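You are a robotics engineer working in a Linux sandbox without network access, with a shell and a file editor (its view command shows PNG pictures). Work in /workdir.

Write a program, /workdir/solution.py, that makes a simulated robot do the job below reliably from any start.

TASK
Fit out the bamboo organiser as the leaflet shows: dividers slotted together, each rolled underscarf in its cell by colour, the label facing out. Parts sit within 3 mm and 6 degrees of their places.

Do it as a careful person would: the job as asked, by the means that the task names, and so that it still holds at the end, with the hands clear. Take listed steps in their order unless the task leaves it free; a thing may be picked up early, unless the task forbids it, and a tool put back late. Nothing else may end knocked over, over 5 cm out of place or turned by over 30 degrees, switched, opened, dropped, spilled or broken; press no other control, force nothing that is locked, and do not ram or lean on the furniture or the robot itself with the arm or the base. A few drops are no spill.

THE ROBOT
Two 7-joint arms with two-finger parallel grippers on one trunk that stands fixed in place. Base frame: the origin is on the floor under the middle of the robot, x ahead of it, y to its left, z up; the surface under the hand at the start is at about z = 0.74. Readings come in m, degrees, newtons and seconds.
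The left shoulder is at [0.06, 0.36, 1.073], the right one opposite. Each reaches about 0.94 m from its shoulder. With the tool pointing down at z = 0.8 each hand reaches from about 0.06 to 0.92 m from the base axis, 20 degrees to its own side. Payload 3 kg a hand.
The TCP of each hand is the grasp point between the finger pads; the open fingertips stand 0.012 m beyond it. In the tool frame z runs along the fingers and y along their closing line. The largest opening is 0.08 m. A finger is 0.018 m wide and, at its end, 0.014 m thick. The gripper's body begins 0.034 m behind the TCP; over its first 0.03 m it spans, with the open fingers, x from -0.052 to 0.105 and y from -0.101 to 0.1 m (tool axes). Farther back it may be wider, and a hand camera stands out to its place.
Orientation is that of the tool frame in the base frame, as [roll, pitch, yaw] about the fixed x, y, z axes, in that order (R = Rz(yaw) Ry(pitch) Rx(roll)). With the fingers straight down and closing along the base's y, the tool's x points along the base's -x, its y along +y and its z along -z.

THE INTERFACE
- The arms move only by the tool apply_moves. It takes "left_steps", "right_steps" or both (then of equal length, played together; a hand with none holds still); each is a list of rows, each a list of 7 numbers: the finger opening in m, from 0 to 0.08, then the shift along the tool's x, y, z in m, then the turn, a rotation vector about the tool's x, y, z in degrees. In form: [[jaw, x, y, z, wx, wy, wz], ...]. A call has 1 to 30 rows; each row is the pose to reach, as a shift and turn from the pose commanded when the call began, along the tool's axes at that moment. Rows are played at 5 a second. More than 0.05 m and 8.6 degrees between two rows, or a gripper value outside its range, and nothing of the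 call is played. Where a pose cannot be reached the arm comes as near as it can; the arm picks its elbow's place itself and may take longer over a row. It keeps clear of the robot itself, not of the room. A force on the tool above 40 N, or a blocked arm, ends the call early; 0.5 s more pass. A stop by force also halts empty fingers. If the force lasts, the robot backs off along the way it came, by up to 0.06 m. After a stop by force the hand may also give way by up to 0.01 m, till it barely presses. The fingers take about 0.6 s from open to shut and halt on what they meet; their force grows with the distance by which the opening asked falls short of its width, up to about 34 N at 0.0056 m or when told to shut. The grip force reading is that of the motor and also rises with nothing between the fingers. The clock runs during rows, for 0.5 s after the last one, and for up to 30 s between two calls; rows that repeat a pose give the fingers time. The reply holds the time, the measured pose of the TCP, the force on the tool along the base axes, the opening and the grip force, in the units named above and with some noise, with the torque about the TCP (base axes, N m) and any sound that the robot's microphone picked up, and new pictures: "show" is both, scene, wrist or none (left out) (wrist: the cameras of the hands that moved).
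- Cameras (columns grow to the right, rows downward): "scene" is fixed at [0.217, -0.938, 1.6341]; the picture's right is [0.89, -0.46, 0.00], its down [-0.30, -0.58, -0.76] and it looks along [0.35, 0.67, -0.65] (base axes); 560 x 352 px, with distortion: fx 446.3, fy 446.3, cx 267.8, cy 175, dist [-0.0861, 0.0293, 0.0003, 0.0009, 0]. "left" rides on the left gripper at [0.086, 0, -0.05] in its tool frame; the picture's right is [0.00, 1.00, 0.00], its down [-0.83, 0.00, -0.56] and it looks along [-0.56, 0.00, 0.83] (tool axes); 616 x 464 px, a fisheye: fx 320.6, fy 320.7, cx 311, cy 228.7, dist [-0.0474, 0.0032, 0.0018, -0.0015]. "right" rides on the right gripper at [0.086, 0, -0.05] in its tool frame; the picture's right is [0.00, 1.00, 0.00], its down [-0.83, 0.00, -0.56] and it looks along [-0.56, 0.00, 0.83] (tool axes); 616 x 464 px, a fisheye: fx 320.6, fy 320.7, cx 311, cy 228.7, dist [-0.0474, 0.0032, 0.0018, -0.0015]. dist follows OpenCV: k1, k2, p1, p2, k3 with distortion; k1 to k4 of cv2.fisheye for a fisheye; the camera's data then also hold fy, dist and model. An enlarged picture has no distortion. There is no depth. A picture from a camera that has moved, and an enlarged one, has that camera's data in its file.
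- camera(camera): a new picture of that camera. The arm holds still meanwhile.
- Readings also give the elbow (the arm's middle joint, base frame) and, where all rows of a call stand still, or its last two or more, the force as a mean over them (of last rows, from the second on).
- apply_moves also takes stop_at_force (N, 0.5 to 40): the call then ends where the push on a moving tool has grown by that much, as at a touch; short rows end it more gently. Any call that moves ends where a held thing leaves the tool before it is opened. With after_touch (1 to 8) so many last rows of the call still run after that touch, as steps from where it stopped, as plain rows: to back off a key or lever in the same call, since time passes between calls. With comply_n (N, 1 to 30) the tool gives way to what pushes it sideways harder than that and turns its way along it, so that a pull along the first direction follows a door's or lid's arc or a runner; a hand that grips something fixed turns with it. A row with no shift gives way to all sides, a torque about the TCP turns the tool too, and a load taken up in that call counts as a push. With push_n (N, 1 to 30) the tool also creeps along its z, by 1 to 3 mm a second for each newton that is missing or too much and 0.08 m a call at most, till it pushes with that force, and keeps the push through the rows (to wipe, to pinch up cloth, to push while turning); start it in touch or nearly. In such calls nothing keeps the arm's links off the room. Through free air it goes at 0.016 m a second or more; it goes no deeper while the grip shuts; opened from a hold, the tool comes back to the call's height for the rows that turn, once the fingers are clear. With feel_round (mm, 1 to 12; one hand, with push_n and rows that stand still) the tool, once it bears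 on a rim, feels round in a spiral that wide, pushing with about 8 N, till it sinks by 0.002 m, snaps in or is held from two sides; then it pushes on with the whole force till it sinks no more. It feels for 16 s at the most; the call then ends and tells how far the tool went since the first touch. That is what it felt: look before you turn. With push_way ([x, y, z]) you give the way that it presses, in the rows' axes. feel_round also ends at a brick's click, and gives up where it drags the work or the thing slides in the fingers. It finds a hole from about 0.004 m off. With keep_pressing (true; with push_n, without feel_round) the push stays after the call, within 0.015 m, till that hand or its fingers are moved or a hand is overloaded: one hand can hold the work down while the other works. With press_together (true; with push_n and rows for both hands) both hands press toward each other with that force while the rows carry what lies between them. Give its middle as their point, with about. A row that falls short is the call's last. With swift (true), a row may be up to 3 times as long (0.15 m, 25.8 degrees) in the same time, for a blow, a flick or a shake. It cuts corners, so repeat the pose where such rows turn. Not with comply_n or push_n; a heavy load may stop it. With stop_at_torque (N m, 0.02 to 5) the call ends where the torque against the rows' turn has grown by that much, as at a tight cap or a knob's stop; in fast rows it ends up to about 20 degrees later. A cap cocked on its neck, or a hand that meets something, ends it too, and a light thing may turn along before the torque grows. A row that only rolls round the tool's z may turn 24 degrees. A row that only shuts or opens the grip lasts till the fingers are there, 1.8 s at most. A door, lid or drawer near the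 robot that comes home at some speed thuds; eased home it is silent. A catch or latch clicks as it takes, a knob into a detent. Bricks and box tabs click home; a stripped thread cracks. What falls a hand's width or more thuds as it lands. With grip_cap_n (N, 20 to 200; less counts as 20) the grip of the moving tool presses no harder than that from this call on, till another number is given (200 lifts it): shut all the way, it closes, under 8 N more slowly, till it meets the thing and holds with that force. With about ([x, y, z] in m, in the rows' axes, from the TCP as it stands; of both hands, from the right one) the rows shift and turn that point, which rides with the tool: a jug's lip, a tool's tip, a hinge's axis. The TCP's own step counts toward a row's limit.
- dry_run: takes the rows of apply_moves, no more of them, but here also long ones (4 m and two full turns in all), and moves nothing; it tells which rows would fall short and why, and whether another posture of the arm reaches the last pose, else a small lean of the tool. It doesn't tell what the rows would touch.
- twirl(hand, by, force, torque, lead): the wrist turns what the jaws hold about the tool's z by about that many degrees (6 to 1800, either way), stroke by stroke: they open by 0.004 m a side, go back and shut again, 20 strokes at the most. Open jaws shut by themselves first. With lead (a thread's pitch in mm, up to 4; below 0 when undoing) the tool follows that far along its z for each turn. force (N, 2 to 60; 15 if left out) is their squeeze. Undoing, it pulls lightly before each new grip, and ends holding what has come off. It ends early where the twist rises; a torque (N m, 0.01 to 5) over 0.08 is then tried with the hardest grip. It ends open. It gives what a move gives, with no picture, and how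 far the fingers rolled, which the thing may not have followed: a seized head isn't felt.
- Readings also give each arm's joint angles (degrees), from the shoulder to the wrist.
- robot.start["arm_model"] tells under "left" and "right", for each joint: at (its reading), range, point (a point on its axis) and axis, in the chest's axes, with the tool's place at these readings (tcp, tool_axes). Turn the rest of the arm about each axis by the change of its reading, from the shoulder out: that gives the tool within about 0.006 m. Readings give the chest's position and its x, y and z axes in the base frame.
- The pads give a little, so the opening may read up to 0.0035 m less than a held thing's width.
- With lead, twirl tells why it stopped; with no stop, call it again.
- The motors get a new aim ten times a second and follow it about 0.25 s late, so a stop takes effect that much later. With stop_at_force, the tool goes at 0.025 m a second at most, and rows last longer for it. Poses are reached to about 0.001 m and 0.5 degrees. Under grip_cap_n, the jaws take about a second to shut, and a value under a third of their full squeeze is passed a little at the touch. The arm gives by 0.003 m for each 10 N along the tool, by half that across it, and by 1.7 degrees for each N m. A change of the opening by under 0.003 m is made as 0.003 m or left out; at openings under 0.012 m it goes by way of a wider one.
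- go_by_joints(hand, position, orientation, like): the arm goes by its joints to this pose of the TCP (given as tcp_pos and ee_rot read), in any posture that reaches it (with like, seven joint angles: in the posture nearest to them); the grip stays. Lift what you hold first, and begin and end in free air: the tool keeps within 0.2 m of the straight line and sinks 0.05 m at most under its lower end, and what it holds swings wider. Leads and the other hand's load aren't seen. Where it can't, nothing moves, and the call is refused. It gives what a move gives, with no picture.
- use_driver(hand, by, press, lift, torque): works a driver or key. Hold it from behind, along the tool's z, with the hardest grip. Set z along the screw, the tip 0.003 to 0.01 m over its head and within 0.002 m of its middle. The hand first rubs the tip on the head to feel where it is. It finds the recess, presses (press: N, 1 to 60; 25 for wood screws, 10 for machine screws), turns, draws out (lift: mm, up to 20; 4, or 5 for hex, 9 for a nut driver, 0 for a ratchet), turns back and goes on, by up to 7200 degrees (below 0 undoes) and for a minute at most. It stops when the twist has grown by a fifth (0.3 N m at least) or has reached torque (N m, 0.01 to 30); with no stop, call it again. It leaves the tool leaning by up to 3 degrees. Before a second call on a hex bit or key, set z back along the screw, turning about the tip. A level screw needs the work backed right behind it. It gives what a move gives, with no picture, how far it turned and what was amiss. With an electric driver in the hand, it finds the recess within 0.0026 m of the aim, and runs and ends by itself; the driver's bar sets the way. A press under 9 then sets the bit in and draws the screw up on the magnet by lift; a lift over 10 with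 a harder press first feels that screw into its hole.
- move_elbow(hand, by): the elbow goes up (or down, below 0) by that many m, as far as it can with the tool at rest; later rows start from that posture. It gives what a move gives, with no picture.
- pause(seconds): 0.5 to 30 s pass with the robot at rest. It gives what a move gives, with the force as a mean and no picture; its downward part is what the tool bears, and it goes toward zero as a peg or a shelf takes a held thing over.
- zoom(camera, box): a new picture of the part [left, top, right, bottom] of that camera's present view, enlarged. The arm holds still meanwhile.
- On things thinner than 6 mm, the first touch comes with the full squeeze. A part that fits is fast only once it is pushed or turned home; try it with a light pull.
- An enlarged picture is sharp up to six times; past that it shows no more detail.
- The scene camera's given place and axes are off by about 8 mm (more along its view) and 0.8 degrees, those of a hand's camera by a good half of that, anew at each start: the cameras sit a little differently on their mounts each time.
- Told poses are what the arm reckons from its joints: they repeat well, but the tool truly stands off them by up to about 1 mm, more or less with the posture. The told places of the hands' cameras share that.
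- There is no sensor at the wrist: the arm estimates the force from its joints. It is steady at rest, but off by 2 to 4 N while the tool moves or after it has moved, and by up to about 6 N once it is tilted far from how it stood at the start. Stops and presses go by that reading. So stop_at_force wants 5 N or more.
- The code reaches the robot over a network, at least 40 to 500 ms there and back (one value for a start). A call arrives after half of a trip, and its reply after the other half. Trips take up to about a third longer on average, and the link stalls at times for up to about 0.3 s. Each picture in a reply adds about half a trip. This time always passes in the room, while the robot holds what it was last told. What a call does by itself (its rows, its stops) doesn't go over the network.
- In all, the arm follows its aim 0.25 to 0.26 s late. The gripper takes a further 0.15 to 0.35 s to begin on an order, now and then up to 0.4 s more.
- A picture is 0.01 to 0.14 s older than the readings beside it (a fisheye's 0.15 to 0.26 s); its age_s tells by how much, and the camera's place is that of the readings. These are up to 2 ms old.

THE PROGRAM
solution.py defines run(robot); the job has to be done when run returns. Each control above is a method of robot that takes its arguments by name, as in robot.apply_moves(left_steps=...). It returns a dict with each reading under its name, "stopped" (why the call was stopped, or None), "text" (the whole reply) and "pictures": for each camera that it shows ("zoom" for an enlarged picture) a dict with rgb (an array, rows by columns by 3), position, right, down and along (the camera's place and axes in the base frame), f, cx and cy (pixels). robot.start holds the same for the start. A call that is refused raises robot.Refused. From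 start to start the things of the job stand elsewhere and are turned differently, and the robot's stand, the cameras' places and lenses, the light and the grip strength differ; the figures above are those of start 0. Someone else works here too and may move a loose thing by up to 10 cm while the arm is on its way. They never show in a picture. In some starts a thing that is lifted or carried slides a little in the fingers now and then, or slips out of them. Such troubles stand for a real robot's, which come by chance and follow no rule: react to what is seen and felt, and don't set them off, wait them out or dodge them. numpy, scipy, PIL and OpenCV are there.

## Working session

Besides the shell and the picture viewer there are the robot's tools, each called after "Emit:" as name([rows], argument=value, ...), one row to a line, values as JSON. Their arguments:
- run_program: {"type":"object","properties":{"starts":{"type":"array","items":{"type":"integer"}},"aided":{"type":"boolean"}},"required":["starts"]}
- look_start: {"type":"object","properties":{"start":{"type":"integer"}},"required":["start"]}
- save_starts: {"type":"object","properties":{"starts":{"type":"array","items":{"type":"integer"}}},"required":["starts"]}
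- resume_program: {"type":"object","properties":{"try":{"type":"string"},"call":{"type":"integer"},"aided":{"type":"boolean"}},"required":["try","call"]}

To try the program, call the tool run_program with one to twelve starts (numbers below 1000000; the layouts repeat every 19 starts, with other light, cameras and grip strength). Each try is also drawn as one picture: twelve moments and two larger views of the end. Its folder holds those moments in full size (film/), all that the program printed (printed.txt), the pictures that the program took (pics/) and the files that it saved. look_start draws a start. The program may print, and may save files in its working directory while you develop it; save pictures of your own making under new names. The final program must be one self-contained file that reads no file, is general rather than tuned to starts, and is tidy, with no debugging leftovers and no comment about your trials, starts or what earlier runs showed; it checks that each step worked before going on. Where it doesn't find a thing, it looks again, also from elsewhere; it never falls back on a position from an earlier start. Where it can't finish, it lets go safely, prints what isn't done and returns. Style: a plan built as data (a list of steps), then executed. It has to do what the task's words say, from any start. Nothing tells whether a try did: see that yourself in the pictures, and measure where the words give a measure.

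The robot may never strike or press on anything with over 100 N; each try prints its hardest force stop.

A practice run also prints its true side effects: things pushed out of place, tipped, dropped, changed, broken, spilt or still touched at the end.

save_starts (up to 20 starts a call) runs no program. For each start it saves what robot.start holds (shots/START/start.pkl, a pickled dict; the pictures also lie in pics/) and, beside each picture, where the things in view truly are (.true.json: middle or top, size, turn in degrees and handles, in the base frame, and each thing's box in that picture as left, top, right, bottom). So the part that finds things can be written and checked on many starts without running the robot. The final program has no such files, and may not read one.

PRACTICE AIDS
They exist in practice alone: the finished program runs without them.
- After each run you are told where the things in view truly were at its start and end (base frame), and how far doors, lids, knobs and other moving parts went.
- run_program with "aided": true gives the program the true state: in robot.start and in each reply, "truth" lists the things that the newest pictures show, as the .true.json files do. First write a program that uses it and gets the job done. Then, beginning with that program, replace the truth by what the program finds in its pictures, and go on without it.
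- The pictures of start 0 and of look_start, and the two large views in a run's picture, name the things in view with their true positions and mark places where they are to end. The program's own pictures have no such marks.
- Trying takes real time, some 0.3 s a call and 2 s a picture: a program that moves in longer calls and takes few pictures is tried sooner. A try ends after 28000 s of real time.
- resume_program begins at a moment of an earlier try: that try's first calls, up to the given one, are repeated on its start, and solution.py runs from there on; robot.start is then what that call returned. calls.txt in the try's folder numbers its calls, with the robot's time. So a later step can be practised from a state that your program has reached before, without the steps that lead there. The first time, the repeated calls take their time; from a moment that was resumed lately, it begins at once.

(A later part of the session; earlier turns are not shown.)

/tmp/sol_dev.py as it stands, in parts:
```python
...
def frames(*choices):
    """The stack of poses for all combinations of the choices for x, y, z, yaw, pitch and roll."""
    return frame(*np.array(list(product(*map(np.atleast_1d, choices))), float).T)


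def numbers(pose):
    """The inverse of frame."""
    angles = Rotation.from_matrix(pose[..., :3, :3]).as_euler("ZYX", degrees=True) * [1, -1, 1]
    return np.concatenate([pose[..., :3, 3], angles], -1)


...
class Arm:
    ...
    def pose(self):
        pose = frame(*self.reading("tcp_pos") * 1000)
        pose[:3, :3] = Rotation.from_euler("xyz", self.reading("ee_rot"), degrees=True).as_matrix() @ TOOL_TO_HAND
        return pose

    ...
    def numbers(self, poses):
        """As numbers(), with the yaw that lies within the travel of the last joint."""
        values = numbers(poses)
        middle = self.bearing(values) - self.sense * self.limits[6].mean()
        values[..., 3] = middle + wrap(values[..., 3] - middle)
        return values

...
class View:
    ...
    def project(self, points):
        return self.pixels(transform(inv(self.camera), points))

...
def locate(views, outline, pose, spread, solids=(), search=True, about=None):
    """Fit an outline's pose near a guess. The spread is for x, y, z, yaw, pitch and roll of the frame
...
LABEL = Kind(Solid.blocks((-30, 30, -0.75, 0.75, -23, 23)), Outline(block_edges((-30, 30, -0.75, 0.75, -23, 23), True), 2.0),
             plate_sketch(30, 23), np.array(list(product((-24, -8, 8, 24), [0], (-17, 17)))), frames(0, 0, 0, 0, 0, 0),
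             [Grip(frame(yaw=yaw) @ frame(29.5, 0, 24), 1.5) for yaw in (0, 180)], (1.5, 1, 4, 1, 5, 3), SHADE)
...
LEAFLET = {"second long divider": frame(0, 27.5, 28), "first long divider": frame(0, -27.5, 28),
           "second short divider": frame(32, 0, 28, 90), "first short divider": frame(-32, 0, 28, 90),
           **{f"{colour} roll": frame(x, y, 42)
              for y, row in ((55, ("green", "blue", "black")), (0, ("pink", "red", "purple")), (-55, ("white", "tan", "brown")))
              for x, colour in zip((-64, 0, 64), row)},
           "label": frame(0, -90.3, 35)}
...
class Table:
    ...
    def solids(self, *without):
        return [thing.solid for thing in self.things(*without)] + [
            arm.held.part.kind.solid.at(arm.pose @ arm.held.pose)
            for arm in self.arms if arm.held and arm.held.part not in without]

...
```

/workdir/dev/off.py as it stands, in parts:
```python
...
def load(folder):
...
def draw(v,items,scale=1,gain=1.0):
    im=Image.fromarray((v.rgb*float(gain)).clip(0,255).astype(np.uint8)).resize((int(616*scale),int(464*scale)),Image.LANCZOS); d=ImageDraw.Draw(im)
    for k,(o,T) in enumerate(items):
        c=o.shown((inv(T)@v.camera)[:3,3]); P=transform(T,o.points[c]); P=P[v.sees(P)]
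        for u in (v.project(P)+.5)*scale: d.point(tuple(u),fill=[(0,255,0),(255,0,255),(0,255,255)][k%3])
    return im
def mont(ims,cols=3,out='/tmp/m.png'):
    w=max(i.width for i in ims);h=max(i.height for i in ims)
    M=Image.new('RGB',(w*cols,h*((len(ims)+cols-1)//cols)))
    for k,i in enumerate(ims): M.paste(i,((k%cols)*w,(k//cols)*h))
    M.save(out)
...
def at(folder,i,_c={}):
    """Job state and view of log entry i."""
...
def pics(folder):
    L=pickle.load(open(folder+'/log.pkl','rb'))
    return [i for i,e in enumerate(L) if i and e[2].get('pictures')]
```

View /tmp/m.png

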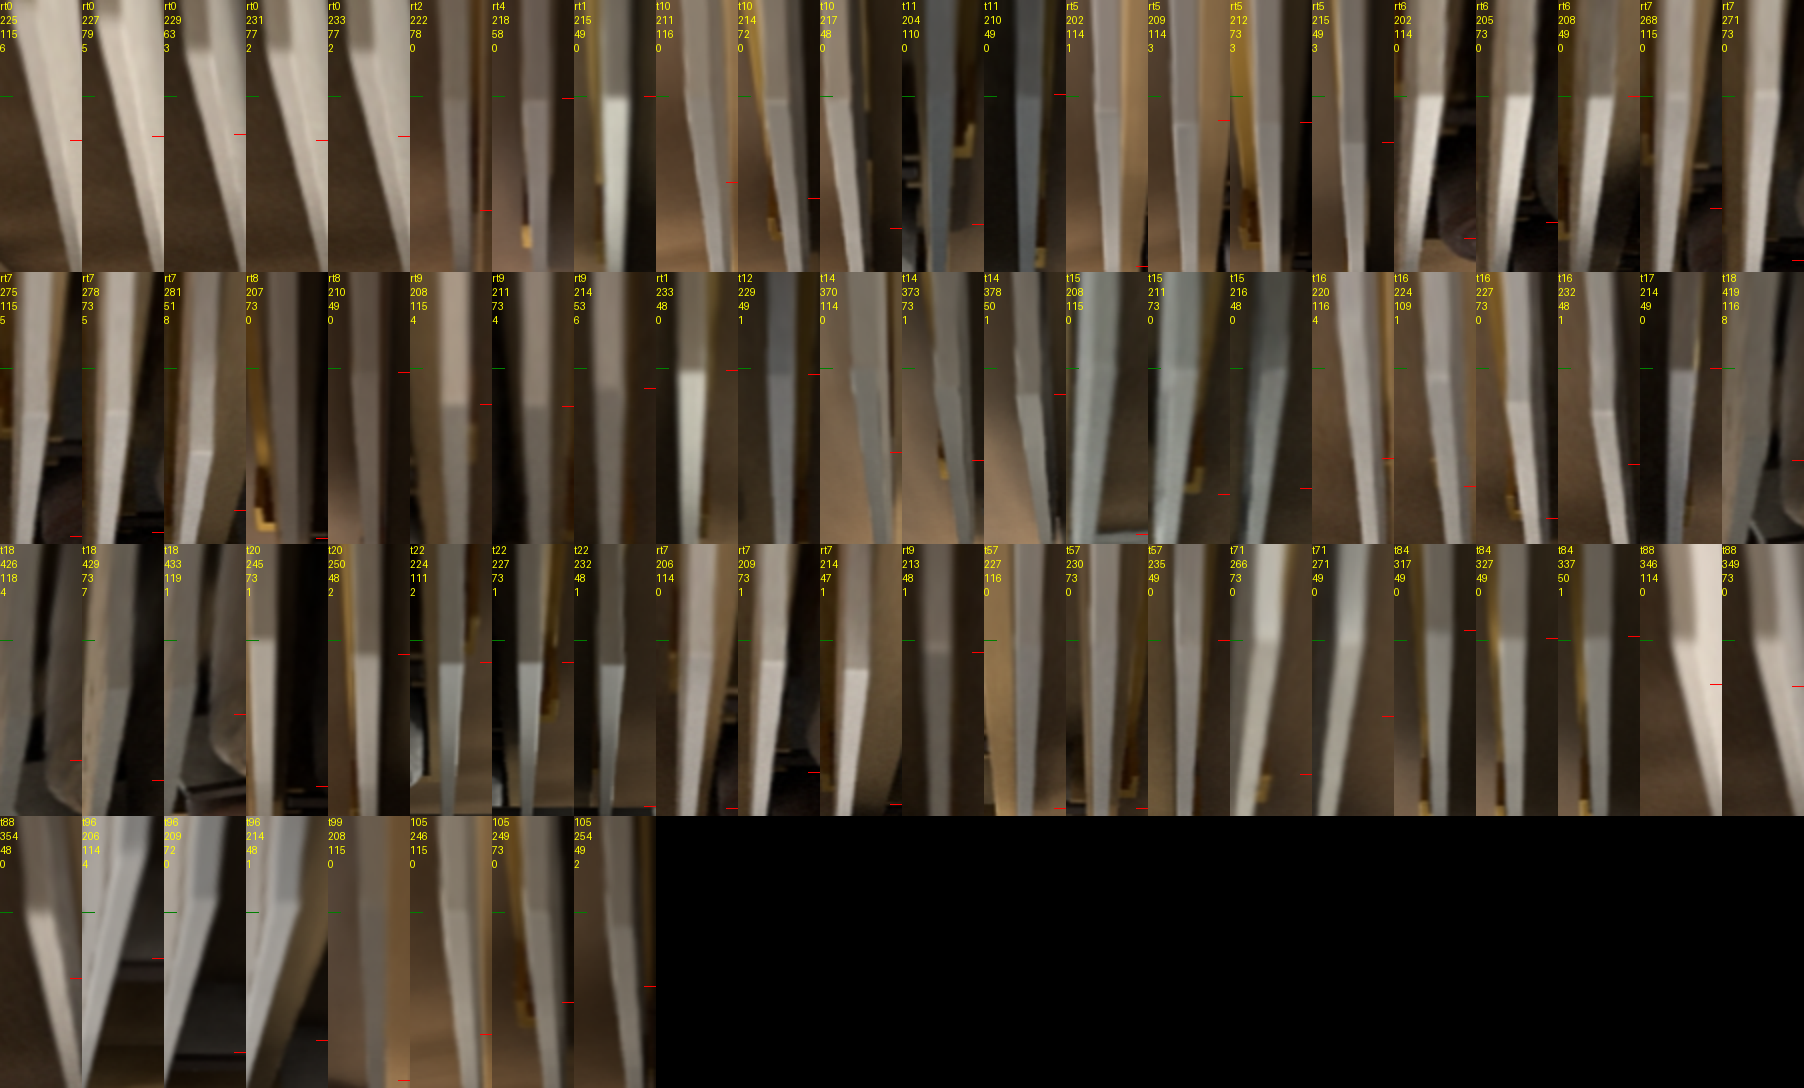

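```bash
cd /workdir/dev; cat > t67.py <<'E'
from off import *
C=pickle.load(open('/tmp/lab.pkl','rb')); last=None
for f,i,pic,hand,w,mount,hold,t,box in C:
    h=(hand@hold)[2,3]-740
    if h>60: continue
    F=glob.glob('/workdir/runs/*'+f.split('/')[-1])[0]
    if F!=last: L=pickle.load(open(F+'/log.pkl','rb')); last=F
    s=[k for k in L[i][2]['pictures']][0]
    print(f[-11:],i,'tilt',t['tilt'],'Fz',[L[k][2].get(s+'_force',[0,0,0])[2] for k in range(i-4,i+1)],'z',round(t['centre'][2]*1000-740-h,1),'stops',[int(bool(L[k][2].get('stopped'))) for k in range(i-4,i+1)])
E
python -W ignore t67.py; cat > t68.py <<'E'
from off import *
f='/workdir/runs/036_start111'; job,_=at(f,291); T=job.table; V=[]
for i in [i for i in pics(f) if 290<i<298]:
    j,v=at(f,i); v.arm=getattr(job,v.arm.side); V.append(v)
p=T.parts['label']; G=T.box.pose@LEAFLET['label']
for P in G@frames(0,0,(6,14),0,(-15,0,15),0):
    P,r=locate(V,LABEL.outline,P,(2,.7,3,.7,5,2),T.solids(p),about=P); print(numbers(inv(G)@P),round(r.support,2),r.count)
    if r.support>.4: best=P
ims=[]
for v in V:
    u=v.project(G[:3,3])*3; ims.append(draw(v,[(LABEL.outline,best)],3).crop((u[0]-200,u[1]-200,u[0]+200,u[1]+200)))
mont(ims,4)
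E
python -W ignore t68.py
```

```text
/013_start4 218 tilt 0 Fz [2.3, 2.2, 2.1, 2.9, 2.7] z 0.1 stops [0, 0, 0, 1, 0]
/014_start1 215 tilt 0 Fz [1.9, 1.5, 0.1, 1.7, 1.6] z -0.6 stops [1, 0, 0, 0, 0]
014_start10 217 tilt 0 Fz [0.9, 0.4, 0.1, -0.1, 0.0] z 0.1 stops [1, 0, 0, 0, 0]
014_start11 210 tilt 0 Fz [1.3, 1.2, -1.1, -0.6, -0.6] z -0.5 stops [1, 0, 0, 0, 0]
/014_start5 215 tilt 3 Fz [1.3, 1.5, -1.7, 0.9, 0.9] z 1.6 stops [1, 0, 0, 0, 0]
/014_start6 208 tilt 0 Fz [-0.1, -0.2, -0.7, 1.7, 1.7] z -0.0 stops [1, 0, 0, 0, 0]
/014_start7 281 tilt 8 Fz [0.8, 0.6, 0.9, 6.3, 6.1] z 3.1 stops [1, 0, 0, 0, 0]
/014_start8 210 tilt 0 Fz [0.9, 0.8, -1.1, 0.7, 0.6] z -0.4 stops [1, 0, 0, 0, 0]
/014_start9 214 tilt 6 Fz [1.7, 1.7, 0.3, 6.5, 6.3] z 2.7 stops [1, 0, 0, 0, 0]
/015_start1 233 tilt 0 Fz [-0.3, -1.0, -0.2, 0.8, 0.7] z 0.5 stops [0, 0, 0, 0, 0]
015_start12 229 tilt 1 Fz [-0.2, 0.0, 0.9, -1.5, -1.2] z 0.0 stops [0, 0, 0, 0, 0]
015_start14 378 tilt 1 Fz [-1.1, 1.7, 0.9, 3.3, 2.9] z 0.8 stops [0, 0, 0, 0, 0]
015_start15 216 tilt 0 Fz [0.0, 1.1, 0.6, 1.1, 0.8] z -0.6 stops [0, 0, 0, 0, 0]
015_start16 232 tilt 1 Fz [0.5, 0.2, 1.3, -0.3, -1.1] z 0.4 stops [0, 0, 0, 0, 0]
015_start17 214 tilt 0 Fz [-0.3, 0.5, 0.1, -0.3, -0.1] z -0.3 stops [0, 0, 0, 0, 0]
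015_start20 250 tilt 2 Fz [-0.4, 2.0, 1.4, 2.0, 0.4] z 1.1 stops [0, 0, 0, 0, 0]
015_start22 232 tilt 1 Fz [0.1, 0.9, 1.3, 0.9, 1.2] z -0.3 stops [0, 0, 0, 0, 0]
/015_start7 214 tilt 1 Fz [2.3, 2.3, 2.2, 0.8, 0.5] z 0.1 stops [0, 0, 0, 0, 0]
/015_start9 213 tilt 1 Fz [-0.6, 0.9, 2.4, 0.6, 0.3] z 0.1 stops [0, 0, 0, 0, 0]
016_start57 235 tilt 0 Fz [-1.0, 1.6, 1.9, 1.4, 1.6] z -0.4 stops [0, 0, 0, 0, 0]
016_start71 271 tilt 0 Fz [-1.3, -0.4, -0.3, -1.0, -1.0] z -0.5 stops [0, 0, 0, 0, 0]
018_start84 317 tilt 0 Fz [-1.5, -0.7, -0.1, -0.6, -0.7] z -0.5 stops [0, 0, 0, 0, 0]
018_start84 327 tilt 0 Fz [-1.0, -0.4, -0.9, -1.1, -1.0] z -0.7 stops [0, 0, 0, 0, 0]
018_start84 337 tilt 1 Fz [-1.2, -0.2, -1.4, -0.6, -1.0] z 0.3 stops [0, 0, 0, 0, 0]
018_start85 377 tilt 1 Fz [1.6, 1.6, 0.3, 1.8, 1.4] z 0.3 stops [0, 0, 0, 0, 0]
018_start87 326 tilt 1 Fz [-0.8, 2.3, 2.2, 2.0, 1.5] z 0.4 stops [0, 0, 0, 0, 0]
018_start88 354 tilt 0 Fz [1.2, 2.3, 1.4, 0.2, -0.3] z 0.1 stops [0, 0, 0, 0, 0]
031_start96 214 tilt 1 Fz [-1.8, 1.0, -0.1, -1.5, -1.5] z 0.2 stops [0, 0, 0, 0, 0]
031_start99 216 tilt 0 Fz [0.3, 0.9, 0.1, -0.2, -0.3] z -0.6 stops [0, 0, 0, 0, 0]
36_start102 226 tilt 0 Fz [-0.1, 0.8, 0.8, 1.9, 2.0] z 0.2 stops [0, 0, 0, 0, 0]
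36_start105 254 tilt 2 Fz [-0.6, 1.0, -0.1, 0.1, 0.0] z 0.9 stops [0, 0, 0, 0, 0]
36_start111 240 tilt 0 Fz [-1.0, -0.3, -0.9, -0.1, -0.2] z -0.7 stops [0, 0, 0, 0, 0]
36_start111 250 tilt 0 Fz [0.7, 0.6, 1.0, 1.6, 1.3] z -0.1 stops [0, 0, 0, 0, 0]
36_start111 260 tilt 0 Fz [-0.1, 0.5, 0.5, 1.3, 1.0] z -0.6 stops [0, 0, 0, 0, 0]
36_start111 270 tilt 0 Fz [-0.3, 0.3, -0.4, 2.0, 1.7] z -0.3 stops [0, 0, 0, 0, 0]
36_start111 280 tilt 4 Fz [2.0, 2.3, 0.8, 9.9, 9.8] z 1.9 stops [0, 0, 0, 0, 0]
[ -2.51   0.9    0.69   0.02 -14.61  -2.91] 0.25 285
[-2.11  0.24  9.84 -0.53 15.95 -0.71] 0.37 369
[-1.02  0.59  9.72 -0.14 22.51 -2.52] 0.44 380
[-2.27  0.51 14.28 -0.17 -3.13 -1.59] 0.24 411
[-2.27  0.65 11.57 -0.11 15.94 -1.57] 0.37 377
[-1.27  0.54 10.31  0.05 22.59 -2.22] 0.48 381
```

View /tmp/m.png

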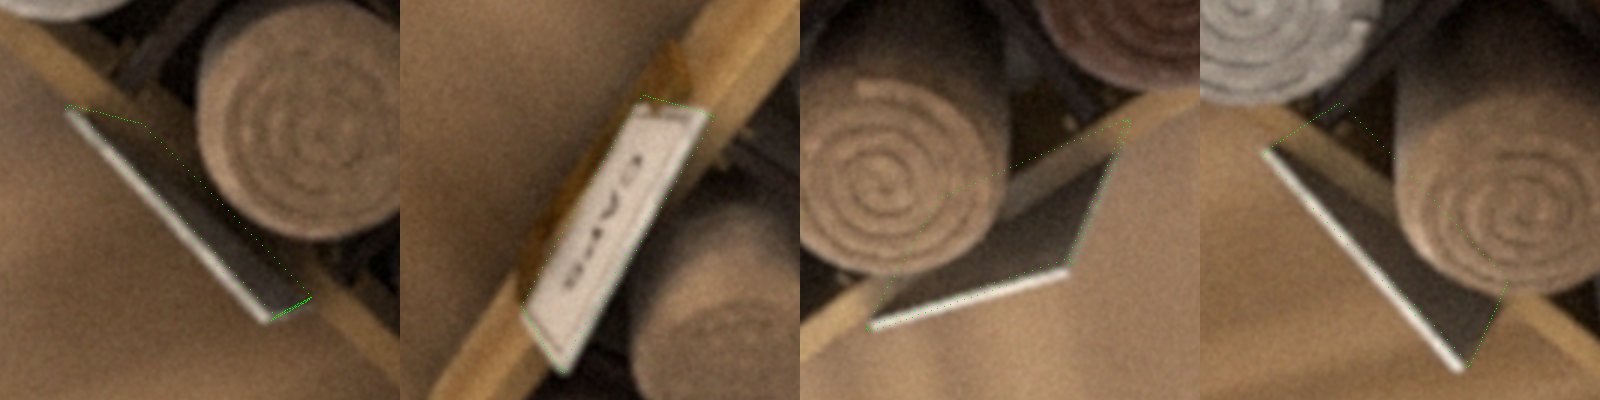

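```bash
cd /workdir; ls; wc -l src/*; cat build.sh; cat src/a_head.py src/b_geom.py src/c_arm.py
```

```text
build.sh
dev
pics
runs
shots
solution.py
src
start0
t_sum.py
   22 src/a_head.py
  102 src/b_geom.py
  188 src/c_arm.py
  303 src/d_vis.py
  143 src/e_things.py
  117 src/f_search.py
  236 src/g_table.py
  206 src/h_move.py
  344 src/i_job.py
 1661 total
#!/bin/bash
cd /workdir
if [ "$1" = final ]; then cat src/[a-z]_*.py | grep -v '^ *note(' > solution.py; else cat src/[a-z]_*.py dev/wrap.py $2 > solution.py; fi
python -c "import solution" && wc -l solution.py
"""Fit out the bamboo organiser: four dividers, nine rolled underscarves and the label.

Lengths are in mm and angles in degrees. Poses are 4x4 matrices in the base frame. A hand's
frame lies at its TCP with x away from its camera, y along the closing line and z to the wrist.
"""
from contextlib import contextmanager, suppress
from dataclasses import dataclass, field, replace
from itertools import product

import cv2
import numpy as np
from numpy.linalg import inv, norm
from scipy.fft import fft2, ifft2
from scipy.ndimage import gaussian_filter1d, maximum_filter
from scipy.optimize import linear_sum_assignment
from scipy.spatial.transform import Rotation


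class Setback(Exception):
    """A step did not work out; the text says what was seen or felt."""


# ---------------------------------------------------------------- geometry

UP = np.array([0.0, 0.0, 1.0])


def frame(x=0.0, y=0.0, z=0.0, yaw=0.0, pitch=0.0, roll=0.0):
    """A pose, or a stack of them where arrays are given. Positive pitch lifts the x axis."""
    x, y, z, yaw, pitch, roll = np.broadcast_arrays(x, y, z, yaw, pitch, roll)
    angles = np.stack([yaw, -pitch, roll], -1).reshape(-1, 3)
    pose = np.tile(np.eye(4), x.shape + (1, 1))
    pose[..., :3, :3] = Rotation.from_euler("ZYX", angles, degrees=True).as_matrix().reshape(x.shape + (3, 3))
    pose[..., :3, 3] = np.stack([x, y, z], -1)
    return pose


def frames(*choices):
    """The stack of poses for all combinations of the choices for x, y, z, yaw, pitch and roll."""
    return frame(*np.array(list(product(*map(np.atleast_1d, choices))), float).T)


def numbers(pose):
    """The inverse of frame."""
    angles = Rotation.from_matrix(pose[..., :3, :3]).as_euler("ZYX", degrees=True) * [1, -1, 1]
    return np.concatenate([pose[..., :3, 3], angles], -1)


def transform(pose, points):
    return np.asarray(points, float) @ np.swapaxes(pose[..., :3, :3], -1, -2) + (
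        pose[:3, 3] if pose.ndim == 2 else pose[:, None, :3, 3])


def unit(vectors):
    return vectors / np.maximum(norm(vectors, axis=-1, keepdims=True), 1e-12)


def wrap(angle, period=360.0):
    return (angle + period / 2) % period - period / 2


def angle_between(a, b):
    return np.degrees(np.arccos(np.clip((unit(a) * unit(b)).sum(-1), -1, 1)))


def face_normals(directions):
    i, j = np.triu_indices(directions.shape[-2], 1)
    return unit(np.cross(directions[..., i, :], directions[..., j, :]) + [0, 0, 1e-9])


@dataclass
class Solid:
    """Convex pieces, each spanned from its centre by half-lengths along shared directions."""
    centres: np.ndarray
    halves: np.ndarray
    directions: np.ndarray = field(default_factory=lambda: np.eye(3))

    @staticmethod
    def blocks(*spans):
        spans = np.array(spans, float).reshape(-1, 3, 2)
        return Solid(spans.mean(2), np.ptp(spans, axis=2) / 2)

    @staticmethod
    def cylinder(radius, height):
        turn = np.radians(np.arange(0, 180, 30))
        directions = np.vstack([np.c_[np.cos(turn), np.sin(turn), np.zeros(6)], [0, 0, 1]])
        return Solid(np.zeros((1, 3)), np.array([[radius * np.tan(np.pi / 12)] * 6 + [height / 2]]), directions)

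    def at(self, pose):
        return Solid(transform(pose, self.centres), self.halves, self.directions @ pose[:3, :3].T)

    def gaps(self, poses, others, enough=40.0):
        """For this solid carried to each pose, its least gap to the others (by separating axes)."""
        result = np.full(len(poses), enough)
        centres = transform(poses, self.centres)
        directions = self.directions @ np.swapaxes(poses[:, :3, :3], 1, 2)
        radii = norm(self.halves, axis=1) * (1 if len(self.directions) == 3 else 1.6)
        for other in others:
            spread = other.halves @ abs(other.directions)
            outside = np.maximum(abs(centres[:, :, None] - other.centres) - spread, 0)
            near = (norm(outside, axis=-1) - radii[:, None]).min((1, 2)) < result
            if not near.any():
                continue
            theirs = np.broadcast_to(other.directions, (near.sum(),) + other.directions.shape)
            axes = np.swapaxes(face_normals(np.concatenate([directions[near], theirs], 1)), 1, 2)
            apart = abs((centres[near] @ axes)[:, :, None] - (other.centres @ axes)[:, None])
            apart -= (self.halves @ abs(directions[near] @ axes))[:, :, None]
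            apart -= (other.halves @ abs(theirs @ axes))[:, None]
            result[near] = np.minimum(result[near], apart.max(-1).min((1, 2)))
        return result

    def entry(self, eye, rays, grown=0.0):
        """At which multiple of each ray from the eye this solid begins; infinite where the ray misses it."""
        axes = face_normals(self.directions).T
        half = self.halves @ abs(self.directions @ axes) + grown
        start, way = (eye - self.centres) @ axes, (rays @ axes)[:, None] + 1e-9
        ends = (-half - start) / way, (half - start) / way
        enter = np.minimum(*ends).max(-1).clip(0)
        return np.where(enter < np.maximum(*ends).min(-1), enter, np.inf).min(1)

    def hides(self, points, eye, grown=0.0):
        return self.entry(eye, points - eye, grown) < 1


# ---------------------------------------------------------------- the arms

TOOL_TO_HAND = np.diag([-1.0, 1.0, -1.0])
CAMERA_IN_HAND = np.array([-86.0, 0.0, 50.0])
WIDEST = 80.0


def hand_solid(jaw, whole=True):
    """The room that a hand takes up, or only those pieces of it that its own camera sees."""
    fingers = [(-wide, wide, side * jaw / 2, side * (jaw / 2 + thick), low, high) for side in (-1, 1)
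               for wide, thick, low, high in ((9, 14, -12, 6), (10, 20, 6, 15), (11, 27, 15, 34))]
    rest = [(-9, 9, -jaw / 2, jaw / 2, -12, 34), (25, 52, -20, 20, 36, 75), (-105, -25, -18, 18, 36, 92),
            (-30, 30, -90, 90, 110, 160), (-56, 56, -56, 56, 110, 300)]
    return Solid.blocks(*fingers, (-27, 27, -102, 102, 34, 110), *(rest if whole else []))


class Link:
    """The robot's controls, keeping the newest readings."""

    def __init__(self, robot):
        self.robot, self.readings = robot, robot.start

    def call(self, control, **arguments):
        try:
            reply = getattr(self.robot, control)(**arguments)
        except self.robot.Refused as refusal:
            raise Setback(f"{control} was refused: {refusal}") from refusal
        if "left_tcp_pos" in reply:
            self.readings = reply
        return reply


class Arm:
    def __init__(self, link, side):
        self.link, self.side = link, side
        self.jaw = WIDEST
        self.held = None
        self.mount, self.tint = np.zeros(6), np.zeros(3)
        self.elbow_limit = 400.0
        start = link.robot.start
        model, axes = start["arm_model"][side], np.array(start["chest axes"])
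        chest = np.array(start["chest position"])
        self.joints_then, self.limits = np.array(model["at"]), np.array(model["range"])
        self.pivots = (np.array(model["point"]) @ axes + chest) * 1000
        self.axes = unit(np.array(model["axis"]) @ axes)
        self.tcp_then = (np.array(model["tcp"]) @ axes + chest) * 1000
        self.hand_then = (np.array(model["tool_axes"]) @ axes).T @ TOOL_TO_HAND
        self.sense = np.sign(self.axes[0, 2])
        self.rest = frame(440, self.pivots[0, 1], 1180)

    def reading(self, name):
        return np.array(self.link.readings[f"{self.side}_{name}"])

    @property
    def pose(self):
        pose = frame(*self.reading("tcp_pos") * 1000)
        pose[:3, :3] = Rotation.from_euler("xyz", self.reading("ee_rot"), degrees=True).as_matrix() @ TOOL_TO_HAND
        return pose

    @property
    def width(self):
        return float(self.reading("width")) * 1000

    def bearing(self, points):
        return np.degrees(np.arctan2(points[..., 1] - self.pivots[0, 1], points[..., 0] - self.pivots[0, 0]))

    def numbers(self, poses):
        """As numbers(), with the yaw that lies within the travel of the last joint."""
        values = numbers(poses)
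        middle = self.bearing(values) - self.sense * self.limits[6].mean()
        values[..., 3] = middle + wrap(values[..., 3] - middle)
        return values

    def forward(self, joints):
        turn, shift = np.tile(np.eye(3), (len(joints), 1, 1)), np.zeros((len(joints), 3))
        pivots, axes = [], []
        for pivot, axis, angle in zip(self.pivots, self.axes, np.radians(joints - self.joints_then).T):
            pivots.append(turn @ pivot + shift)
            axes.append(turn @ axis)
            turn = turn @ Rotation.from_rotvec(angle[:, None] * axis).as_matrix()
            shift = pivots[-1] - turn @ pivot
        return turn @ self.tcp_then + shift, turn @ self.hand_then, np.stack(pivots, 1), np.stack(axes, 1)

    def solve(self, poses, joints, free, rounds):
        """Joints for the poses by least motion of the free ones, and the room that they have left."""
        joints = joints.copy()
        for _ in range(rounds):
            tcp, hand, pivots, axes = self.forward(joints)
            twist = Rotation.from_matrix(poses[:, :3, :3] @ np.swapaxes(hand, 1, 2)).as_rotvec()
            error = np.c_[poses[:, :3, 3] - tcp, 300 * twist]
            slopes = np.concatenate([np.cross(axes, tcp[:, None] - pivots), 300 * axes], 2)[:, free]
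            step = (slopes @ np.linalg.solve(np.swapaxes(slopes, 1, 2) @ slopes + 30 * np.eye(6), error[..., None]))[..., 0]
            joints[:, free] += np.degrees(step / np.maximum(1, abs(step).max(1, keepdims=True) / 0.35))
        room = np.minimum(joints - self.limits[:, 0], self.limits[:, 1] - joints)
        room[:, 3] = np.minimum(room[:, 3] + 5, joints[:, 3] - 30)
        fine = (norm(error, axis=1) < 3) & (pivots[:, 3, 1] < self.elbow_limit)
        return joints, np.where(fine, room.min(1), -1.0)

    def posture(self, poses):
        """The joints that reach each pose with the elbow up, and their room in degrees."""
        values = self.numbers(poses)
        joints = np.tile([0.0, 25, 0, 115, 0, 40, 0], (len(poses), 1))
        joints[:, 0] = self.sense * self.bearing(values)
        joints[:, 6] = joints[:, 0] - self.sense * values[:, 3]
        return self.solve(poses, joints, [0, 1, 3, 4, 5, 6], 14)

    def rows_in_hand(self, path):
        """How many poses of the path the arm follows before its drifting elbow has to be set up again."""
        joints = self.reading("joint angles")[None]
        for count, pose in enumerate(path):
            joints, room = self.solve(pose[None], joints, list(range(7)), 4)
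            if room[0] < 3 or abs(joints[0, 2]) > 35:
                return count
        return len(path)

    def set_elbow_up(self, pose):
        angles = Rotation.from_matrix(pose[:3, :3] @ TOOL_TO_HAND).as_euler("xyz", degrees=True)
        self.link.call("go_by_joints", hand=self.side, position=(pose[:3, 3] / 1000).tolist(),
                       orientation=angles.tolist(), like=self.posture(pose[None])[0][0].tolist())

    def path(self, stops, stride, turn):
        """Poses from the present one through the stops, at most a stride and a turn apart."""
        values = self.numbers(np.array([self.pose, *stops]))
        legs = []
        for a, b in zip(values, values[1:]):
            count = max(norm((b - a)[:3]) / stride, abs(b - a)[3:].sum() / turn, 1)
            legs.append(np.linspace(a, b, int(np.ceil(count)) + 1)[1:])
        return frame(*np.vstack(legs).T)

    def play(self, path, guard=None, **options):
        """One call of rows. True if the guard force ended it."""
        steps = inv(self.pose) @ path
        turns = Rotation.from_matrix(steps[:, :3, :3]).as_rotvec(degrees=True) @ TOOL_TO_HAND
        rows = np.c_[np.full(len(path), self.jaw / 1000), steps[:, :3, 3] @ TOOL_TO_HAND / 1000, turns]
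        options[f"{self.side}_steps"] = rows.tolist()
        stopped = self.link.call("apply_moves", **options, **({"stop_at_force": guard} if guard else {}))["stopped"]
        if stopped and "left the tool" in stopped:
            self.lose_hold()
        self.check_hold()
        if stopped and not (guard and "force" in stopped):
            raise Setback(stopped)
        if not stopped and norm(self.pose[:3, 3] - path[-1, :3, 3]) > (30 if "push_n" in options else 8):
            raise Setback(f"the {self.side} hand fell short of its aim")
        return bool(stopped)

    def check_hold(self):
        if self.held and self.width < self.held.width / 2:
            self.lose_hold()

    def lose_hold(self):
        lost, self.held = self.held, None
        lost.part.pose, lost.part.sure = self.pose @ lost.pose, False
        raise Setback(f"the {lost.part.name} is no longer between the fingers")

    def move(self, *stops, stride=20.0, turn=5.0, guard=None):
        """Go straight through the stops. True if the guard force ended the move."""
        path = self.path(stops, stride, turn)
        return any(self.play(path[first:first + 30], guard) for first in range(0, len(path), 30))

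    def sweep(self, *stops):
        """A long move through free air, which keeps the elbow from swinging out."""
        path = self.path(stops, *((25.0, 6.0) if self.held else (42.0, 7.8)))
        while len(path):
            count = self.rows_in_hand(path[:30])
            if not count or count < len(path[:30]) and abs(self.reading("joint angles")[2]) > 6:
                self.set_elbow_up(self.pose if count else path[0])
                count = self.rows_in_hand(path[:30])
            if not count:
                raise Setback(f"the {self.side} arm has no room to go on")
            self.play(path[:count])
            path = path[count:]

    def wipe(self, shift, force):
        """Go along the table with a steady push down on it, as far as the elbow allows."""
        path = self.path([self.pose, shift @ self.pose], 7, 5)
        path = np.concatenate([path[[0] * 5], path[1:self.rows_in_hand(path)]])[:30]
        self.play(path, guard=2.5 * force, push_n=force, push_way=(-self.pose[2, :3] @ TOOL_TO_HAND).tolist())

    def stay(self, jaw=None, **options):
        self.jaw = self.jaw if jaw is None else jaw
        reply = self.link.call("apply_moves", **{f"{self.side}_steps": [[self.jaw / 1000, 0, 0, 0, 0, 0, 0]]}, **options)
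        self.check_hold()
        return reply

    def look(self):
        return View(self.stay(show="wrist")["pictures"][self.side], self)
```

```bash
cd /workdir; cat src/i_job.py
```

```text
# ---------------------------------------------------------------- the job

TOLERANCE = 3.0
SLIDE = 13.0
LABEL_DROP = 14.0


class Job:
    def __init__(self, robot):
        link = Link(robot)
        self.left, self.right = self.arms = Arm(link, "left"), Arm(link, "right")
        self.table = Table(self.arms)
        self.planner = Planner(self.table)
        self.fresh_views = [View(robot.start["pictures"][arm.side], arm) for arm in self.arms]
        self.surveys = 0

    def use(self, arm):
        """Send the other arm out of the way."""
        for other in self.arms:
            if other is not arm and norm(other.pose - other.rest) > 10:
                self.planner.travel(other, other.rest)
        return arm

    def survey(self):
        """Find all things and how the cameras sit. Each new survey looks from other places."""
        table, again = self.table, self.surveys
        views, self.fresh_views, self.surveys = self.fresh_views, [], again + 1
        for thing in table.things():
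            thing.sure = False
        with self.planner.keeping_above(CARRY_HEIGHT):
            for arm, spots in ((self.right, [(400, -260), (680, -260), (660, -40), (400, -40)]), (self.left, [(540, 110), (560, 330)])):
                self.use(arm)
                for x, y in spots:
                    arm.sweep(frame(x - 25 * again, y - 20 * again, 1025 + 15 * again))
                    views.append(arm.look())
            table.find_box(views_by(self.left, views))
            table.find_fixtures(views)
            middle, yaw = transform(table.box.pose, [0, 0, RIM]), numbers(table.box.pose)[3] + 20 * again
            for arm, trust, wishes in ((self.left, 20, [(yaw + 90, 36, 220), (yaw - 90, 36, 220), (yaw, 6, 200), (yaw + 180, 14, 190)]),
                                       (self.right, 1, [(-30, 20, 200), (30, 36, 230), (120, 10, 200)])):
                for wish in sorted(wishes, key=lambda wish: arm.numbers(frame(*middle, wish[0]))[3]):
                    views += self.planner.look_at(self.use(arm), middle, *wish)
                table.calibrate(arm, views_by(arm, views), trust)
        table.find_fixtures(views)
        table.find_rolls(views)
        table.find_rack(views_by(self.left, views))
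        table.find_holder(views)

    def look_round(self, middle):
        """Views of a spot on the table from four sides, by the nearer hand."""
        arm, target = self.table.nearer_arm(middle), np.r_[middle, TABLE + 20]
        with self.planner.keeping_above(CARRY_HEIGHT + 35):
            views = [view for turn, lean in ((0, 8), (80, 28), (-80, 28), (0, 34))
                     for view in self.planner.look_at(self.use(arm), target, arm.bearing(target) + turn, lean, 240)]
        for view in views:
            self.table.review_rolls(view)
        return views

    def search(self, thing):
        """Look for a thing where it was last known, then round about."""
        middles = thing.pose[:2, 3] + np.vstack([[0, 0], ring(200, 0, 6)[:6, :2]])
        for middle in middles.clip((380, -380), (820, 400)):
            views = self.look_round(middle)
            if len(views) > 2 and self.table.find_again(thing, views, middle):
                return
        raise Setback(f"the {thing.name} is nowhere to be seen")

    def find_strays(self):
        for stray in self.table.things(sure=False):
            self.search(stray)

    def take(self, part, arm, grip):
        """Take the part up from where it stands, or out of the other hand."""
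        giver = self.table.holder(part)
        others = [hand_solid(giver.width + APPROACH).at(giver.pose)] if giver else []
        arm.jaw = opened = min(WIDEST, grip.width + APPROACH)
        for _ in range(3):
            cost, hand = self.planner.stance(arm, part, grip, part.pose[None], APPROACH, others)
            if cost == np.inf:
                raise Setback(f"there is no room to take the {part.name}")
            self.planner.travel(arm, hand @ frame(z=BACK_OFF))
            view, before = arm.look(), part.pose
            if not giver:
                self.table.review_rolls(view)
            spread, about = ((3, 2, 1.5, 3, 3, 2), before) if giver else ((2.5, 2.5, 0.3, 1, 0, 0), None)
            if not (part.sure and self.table.confirm(part, [view], spread, 0.4, about)):
                raise Setback(f"the {part.name} is not where it was")
            if norm((part.pose - before)[:3, 3]) < 3:
                break
        hand = part.pose @ inv(before) @ hand if part.kind is not ROLL else frame(*(part.pose - before)[:3, 3]) @ hand
        if not self.close_on(arm, hand, grip):
            arm.stay(opened)
            arm.move(hand @ frame(z=BACK_OFF), stride=10)
            part.sure = bool(giver)
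            raise Setback(f"the fingers did not get hold of the {part.name}")
        in_hand = inv(arm.pose) @ hand @ frame(roll=grip.askew) @ inv(grip.pose)
        in_hand[1, 3] = 0
        arm.held, part.home = Hold(part, in_hand, grip.width), None
        if giver:
            self.let_go(giver)
            self.use(arm)
        else:
            arm.move(raised(arm.pose, CARRY_HEIGHT - part.kind.underside(part.pose)), stride=12)

    def close_on(self, arm, hand, grip):
        """Bring the open fingers to the hand's pose and shut them. True if they meet the grip's width."""
        if arm.move(hand @ frame(z=BACK_OFF * 0.7), hand @ frame(z=grip.deeper / 2), stride=5, guard=8):
            return False
        if grip.deeper:
            arm.move(hand @ frame(z=-grip.deeper), stride=1, guard=7)
        arm.stay(0)
        return -min(3.5, grip.width / 2) < arm.width - grip.width < 1.6

    def drag(self, part, arm, start, end):
        """Press the shut fingertips on a lying part and draw it along. It follows them only part of the way."""
        arm.stay(0)
        self.planner.travel(arm, raised(start, 150))
        arm.set_elbow_up(arm.pose)
        self.planner.travel(arm, raised(start, CARRY_HEIGHT - TABLE))
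        self.table.review_rolls(arm.look())
        part.sure = False
        if arm.move(raised(start, -6), stride=3, guard=7):
            arm.wipe(frame(*(end - start)[:2, 3]), 10)
            part.pose = frame(*(arm.pose - start)[:2, 3] / 2) @ part.pose
        arm.move(raised(arm.pose, CARRY_HEIGHT - TABLE), stride=8)

    def sight(self, arm):
        """Take a picture and see in it whether the box and the rolls still stand where they did."""
        view = arm.look()
        self.table.review_rolls(view)
        if not self.table.confirm(self.table.box, [view], BOX_CREEP):
            raise Setback("the box is not where it was")
        return view

    def hand_over(self, giver, hand, onward):
        held = giver.held
        self.planner.travel(giver, hand)
        held.part.pose, held.part.sure = giver.pose @ held.pose, True
        self.take(held.part, onward.arm, onward.grip)

    def set_down(self, arm, hand):
        """Lower what the hand holds onto the table."""
        part, pose = arm.held.part, hand @ arm.held.pose
        self.planner.travel(arm, raised(hand, CARRY_HEIGHT - TABLE))
        self.table.review_rolls(arm.look())
        if arm.move(raised(hand, 25), stride=5, guard=8):
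            raise Setback(f"something is in the way of the {part.name}")
        arm.move(raised(hand, -5), stride=2, guard=7)
        self.let_go(arm)
        self.table.settle(part, pose)

    def refit_hold(self, arm, view):
        """How a plate sits in the fingers; a slide or turn in them counts only where it is distinct."""
        held = arm.held
        start = pose = view.hand @ held.pose
        for spread in ((0.3, 1, 3, 0.7, 5, 0.5), (0.3, 0.5, 2, 0.4, 2, 0.3)):
            pose, result = locate([view], held.part.kind.outline, pose, spread, about=view.hand)
        change = numbers(inv(view.hand) @ pose @ inv(held.pose))
        if abs(change[4]) < 2 and abs(change[2]) < 3:
            pose, result = locate([view], held.part.kind.outline, start, (0, 1, 0, 0.5, 0, 0), about=view.hand)
        return inv(view.hand) @ pose if result.support > 0.45 else held.pose

    def put(self, arm, hand):
        """Carry the held part over the box and lower it into its place, which it has at that pose of the hand."""
        held, box = arm.held, self.table.box
        kind, place = held.part.kind, inv(box.pose) @ hand @ held.pose
        seat, side = kind.underside(place), np.sign(held.pose[0, 0])
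        corner = frame(*kind.solid.halves[0, :3] * [side, 0, -1])

        def aim(height, along=0.0, across=0.0, tilt=0.0):
            """The hand's pose with the part's far lower corner at that height over the table."""
            offset = frame(side * along, across) @ corner @ frame(pitch=-side * tilt) @ inv(corner)
            return box.pose @ raised(place, height - seat) @ offset @ inv(held.pose)

        lower = self.lower_roll if kind is ROLL else self.lower_label if kind is LABEL else self.lower_divider
        self.planner.travel(arm, aim(CARRY_HEIGHT - TABLE))
        for attempt in range(5):
            if lower(arm, aim, seat, attempt):
                return self.let_go(arm)
            arm.move(raised(arm.pose, aim(CARRY_HEIGHT - TABLE)[2, 3] - arm.pose[2, 3]), stride=6)
        held.doubtful = True
        raise Setback(f"the {held.part.name} does not go in")

    def lower_roll(self, arm, aim, seat, attempt):
        """True if the roll went down to its seat; it may hang lower in the fingers than it did."""
        self.sight(arm)
        along = (0, 3, -3, 6, -6)[attempt]
        arm.move(aim(CARRY_HEIGHT - TABLE - 4, along))
        arm.move(aim(RIM - 12, along), aim(seat - 3), stride=3, guard=8)
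        return arm.pose[2, 3] - aim(seat)[2, 3] < SLIDE

    def lower_divider(self, arm, aim, seat, attempt):
        """Dip the far end between its ribs, draw it against the wall, and let the near end follow."""
        arm.held.pose = self.refit_hold(arm, self.sight(arm))
        across, more = ((0, 0), (0, 0), (0.8, 1), (-0.8, 1), (0, 2.5))[attempt]
        tilt = np.degrees(5.3 / arm.held.part.kind.solid.halves[0, 0])
        arm.move(aim(RIM + 12, -2.5 - more, across, tilt), stride=8)
        if arm.move(aim(RIM - 7, -2.5 - more, across, tilt), stride=2, guard=8):
            return False
        arm.move(aim(RIM - 7, 1.3 + more, across, tilt), stride=1, guard=10)
        if not arm.move(aim(RIM - 8, 1.3 + more, across), aim(RIM - 11, 0.5 + more), stride=1, turn=0.7, guard=9):
            arm.move(aim(seat - 3, 0.5 + more), stride=3, guard=8)
        return arm.pose[2, 3] - aim(seat)[2, 3] < SLIDE

    def lower_label(self, arm, aim, seat, attempt):
        """Rest the label on the wall, which levels it and tells its height. Then dip the corner under the
        fingers into the holder, draw it against the post there, and let the other corner follow."""
        held, view = arm.held, self.sight(arm)
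        if attempt:
            held.pose = self.refit_hold(arm, view)
        arm.move(aim(RIM + 22, 0, 5.5), stride=8)
        if not arm.move(aim(RIM - 12, 0, 5.5), stride=2, guard=9):
            return False
        held.pose = inv(arm.pose) @ raised(arm.pose @ held.pose, aim(RIM)[2, 3] - arm.pose[2, 3])
        self.sight(arm)
        arm.move(aim(RIM + 4, 0, 5.5), aim(RIM + 4, -3, -2, 7), stride=4, turn=3)
        if arm.move(aim(HOLDER + 5, -3, -2, 7), aim(HOLDER + 5, -3, 1.2, 7), aim(HOLDER - 4, -3, 1.2, 7), stride=1.5, guard=8):
            return False
        arm.move(aim(HOLDER - 4, 2, 1.2, 7), stride=1, guard=10)
        if arm.move(aim(HOLDER - 5, 2, 1.2), aim(seat, 0.8, 0.4), stride=1, turn=1, guard=10):
            return False
        return angle_between(self.refit_hold(arm, arm.look())[:3, 0], held.pose[:3, 0]) < 6.5

    def let_go(self, arm):
        held, arm.held = arm.held, None
        held.part.pose = arm.pose @ held.pose
        arm.stay(max(held.width + 9, 12.2))
        arm.move(arm.pose @ frame(z=BACK_OFF), stride=10)

    def check(self, part, arm):
        """Look whether the part sits in its place; a plate is also looked at from its side."""
        table, views = self.table, [arm.look()]
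        if part.kind is not ROLL:
            goal = table.box.pose @ LEAFLET[part.name]
            facing = numbers(goal)[3] + 90
            if part.kind is not LABEL:
                facing = min(facing, facing + 180, key=lambda yaw: abs(wrap(yaw - arm.bearing(goal[:3, 3]))))
            views += self.planner.look_at(arm, goal[:3, 3], facing, 30, 170)
        part.sure = False
        if not (table.confirm(table.box, views, BOX_CREEP) and table.sits(part, views)):
            raise Setback(f"the {part.name} is not seen to sit in its place")

    def fit_in(self, name):
        """Bring a part into its place, leg by leg, from wherever it is."""
        table, part = self.table, self.table.parts[name]
        for _ in range(16):
            self.find_strays()
            if part.home is table.box:
                return
            goal = raised(table.box.pose @ LEAFLET[name], LABEL_DROP * (part.kind is LABEL))
            way = next((way for way in self.planner.ways(part, goal) if way.cost < np.inf), None)
            if way is None:
                part.sure = bool(table.holder(part))
                raise Setback(f"neither hand can bring the {name} to its place")
            arm = self.use(way.arm)
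            if way.then == "dragged":
                self.drag(part, arm, part.pose @ way.grip.pose, way.hand)
            elif not arm.held:
                self.take(way.part, arm, way.grip)
            elif way.then == "goal":
                self.put(arm, way.hand)
                self.check(part, arm)
            elif way.then == "spot":
                self.set_down(arm, way.hand)
            else:
                self.hand_over(arm, way.hand, way.then)
        raise Setback(f"the {name} comes no nearer to its place")

    def inspect(self):
        """Look the whole box over, and fit again what does not sit in its place."""
        table = self.table
        self.find_strays()
        views = self.look_round(table.box.pose[:2, 3])
        if not (views and table.confirm(table.box, views, BOX_CREEP)):
            raise Setback("the box is not where it was")
        for part in table.things(table.box, table.rack):
            table.sits(part, views, TOLERANCE)
        for name in LEAFLET:
            self.fit_in(name)

    def clear_hands(self):
        self.use(None)

    def withdraw(self):
        """Lift the hands straight up from among the things."""
        for arm in self.arms:
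            arm.check_hold()
            if arm.pose[2, 3] < 895:
                arm.move(raised(arm.pose, 900 - arm.pose[2, 3]), stride=8)

    def give_up(self):
        """Set down what a hand still holds, on a free spot if it can be reached, and clear the hands."""
        for arm in self.arms:
            with suppress(Setback):
                self.withdraw()
                if arm.held:
                    part, turned = arm.held.part, arm.pose @ arm.held.pose
                    turned[:3, 3] = 0
                    cost, hand = self.planner.stance(arm, part, arm.held.grip, self.planner.free_spots(part, turned), RELEASE)
                    if cost < np.inf:
                        self.set_down(self.use(arm), hand)
            with suppress(Setback):
                if arm.held:
                    arm.move(raised(arm.pose, TABLE - arm.held.part.kind.underside(arm.pose @ arm.held.pose)), stride=4, guard=8)
                    self.let_go(arm)
        with suppress(Setback):
            self.clear_hands()


@dataclass
class Step:
    name: str
    action: callable
    arguments: tuple = ()
    attempts: int = 3


PLAN = [Step("survey the table", Job.survey),
        *(Step(f"fit the {name}", Job.fit_in, (name,), 6) for name in LEAFLET),
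        Step("inspect the organiser", Job.inspect),
        Step("clear the hands", Job.clear_hands)]


def carry_out(job, step):
    """True if the step worked in one of its attempts."""
    for attempt in range(step.attempts):
        try:
            if attempt:
                job.withdraw()
            step.action(job, *step.arguments)
            return True
        except Setback as setback:
            print(f"{step.name}: {setback}")
    return False


def run(robot):
    job = Job(robot)
    for index, step in enumerate(PLAN):
        if not carry_out(job, step):
            job.give_up()
            print("Not done:", "; ".join(step.name for step in PLAN[index:]))
            return
    print("All parts are seen to sit in their places.")
```

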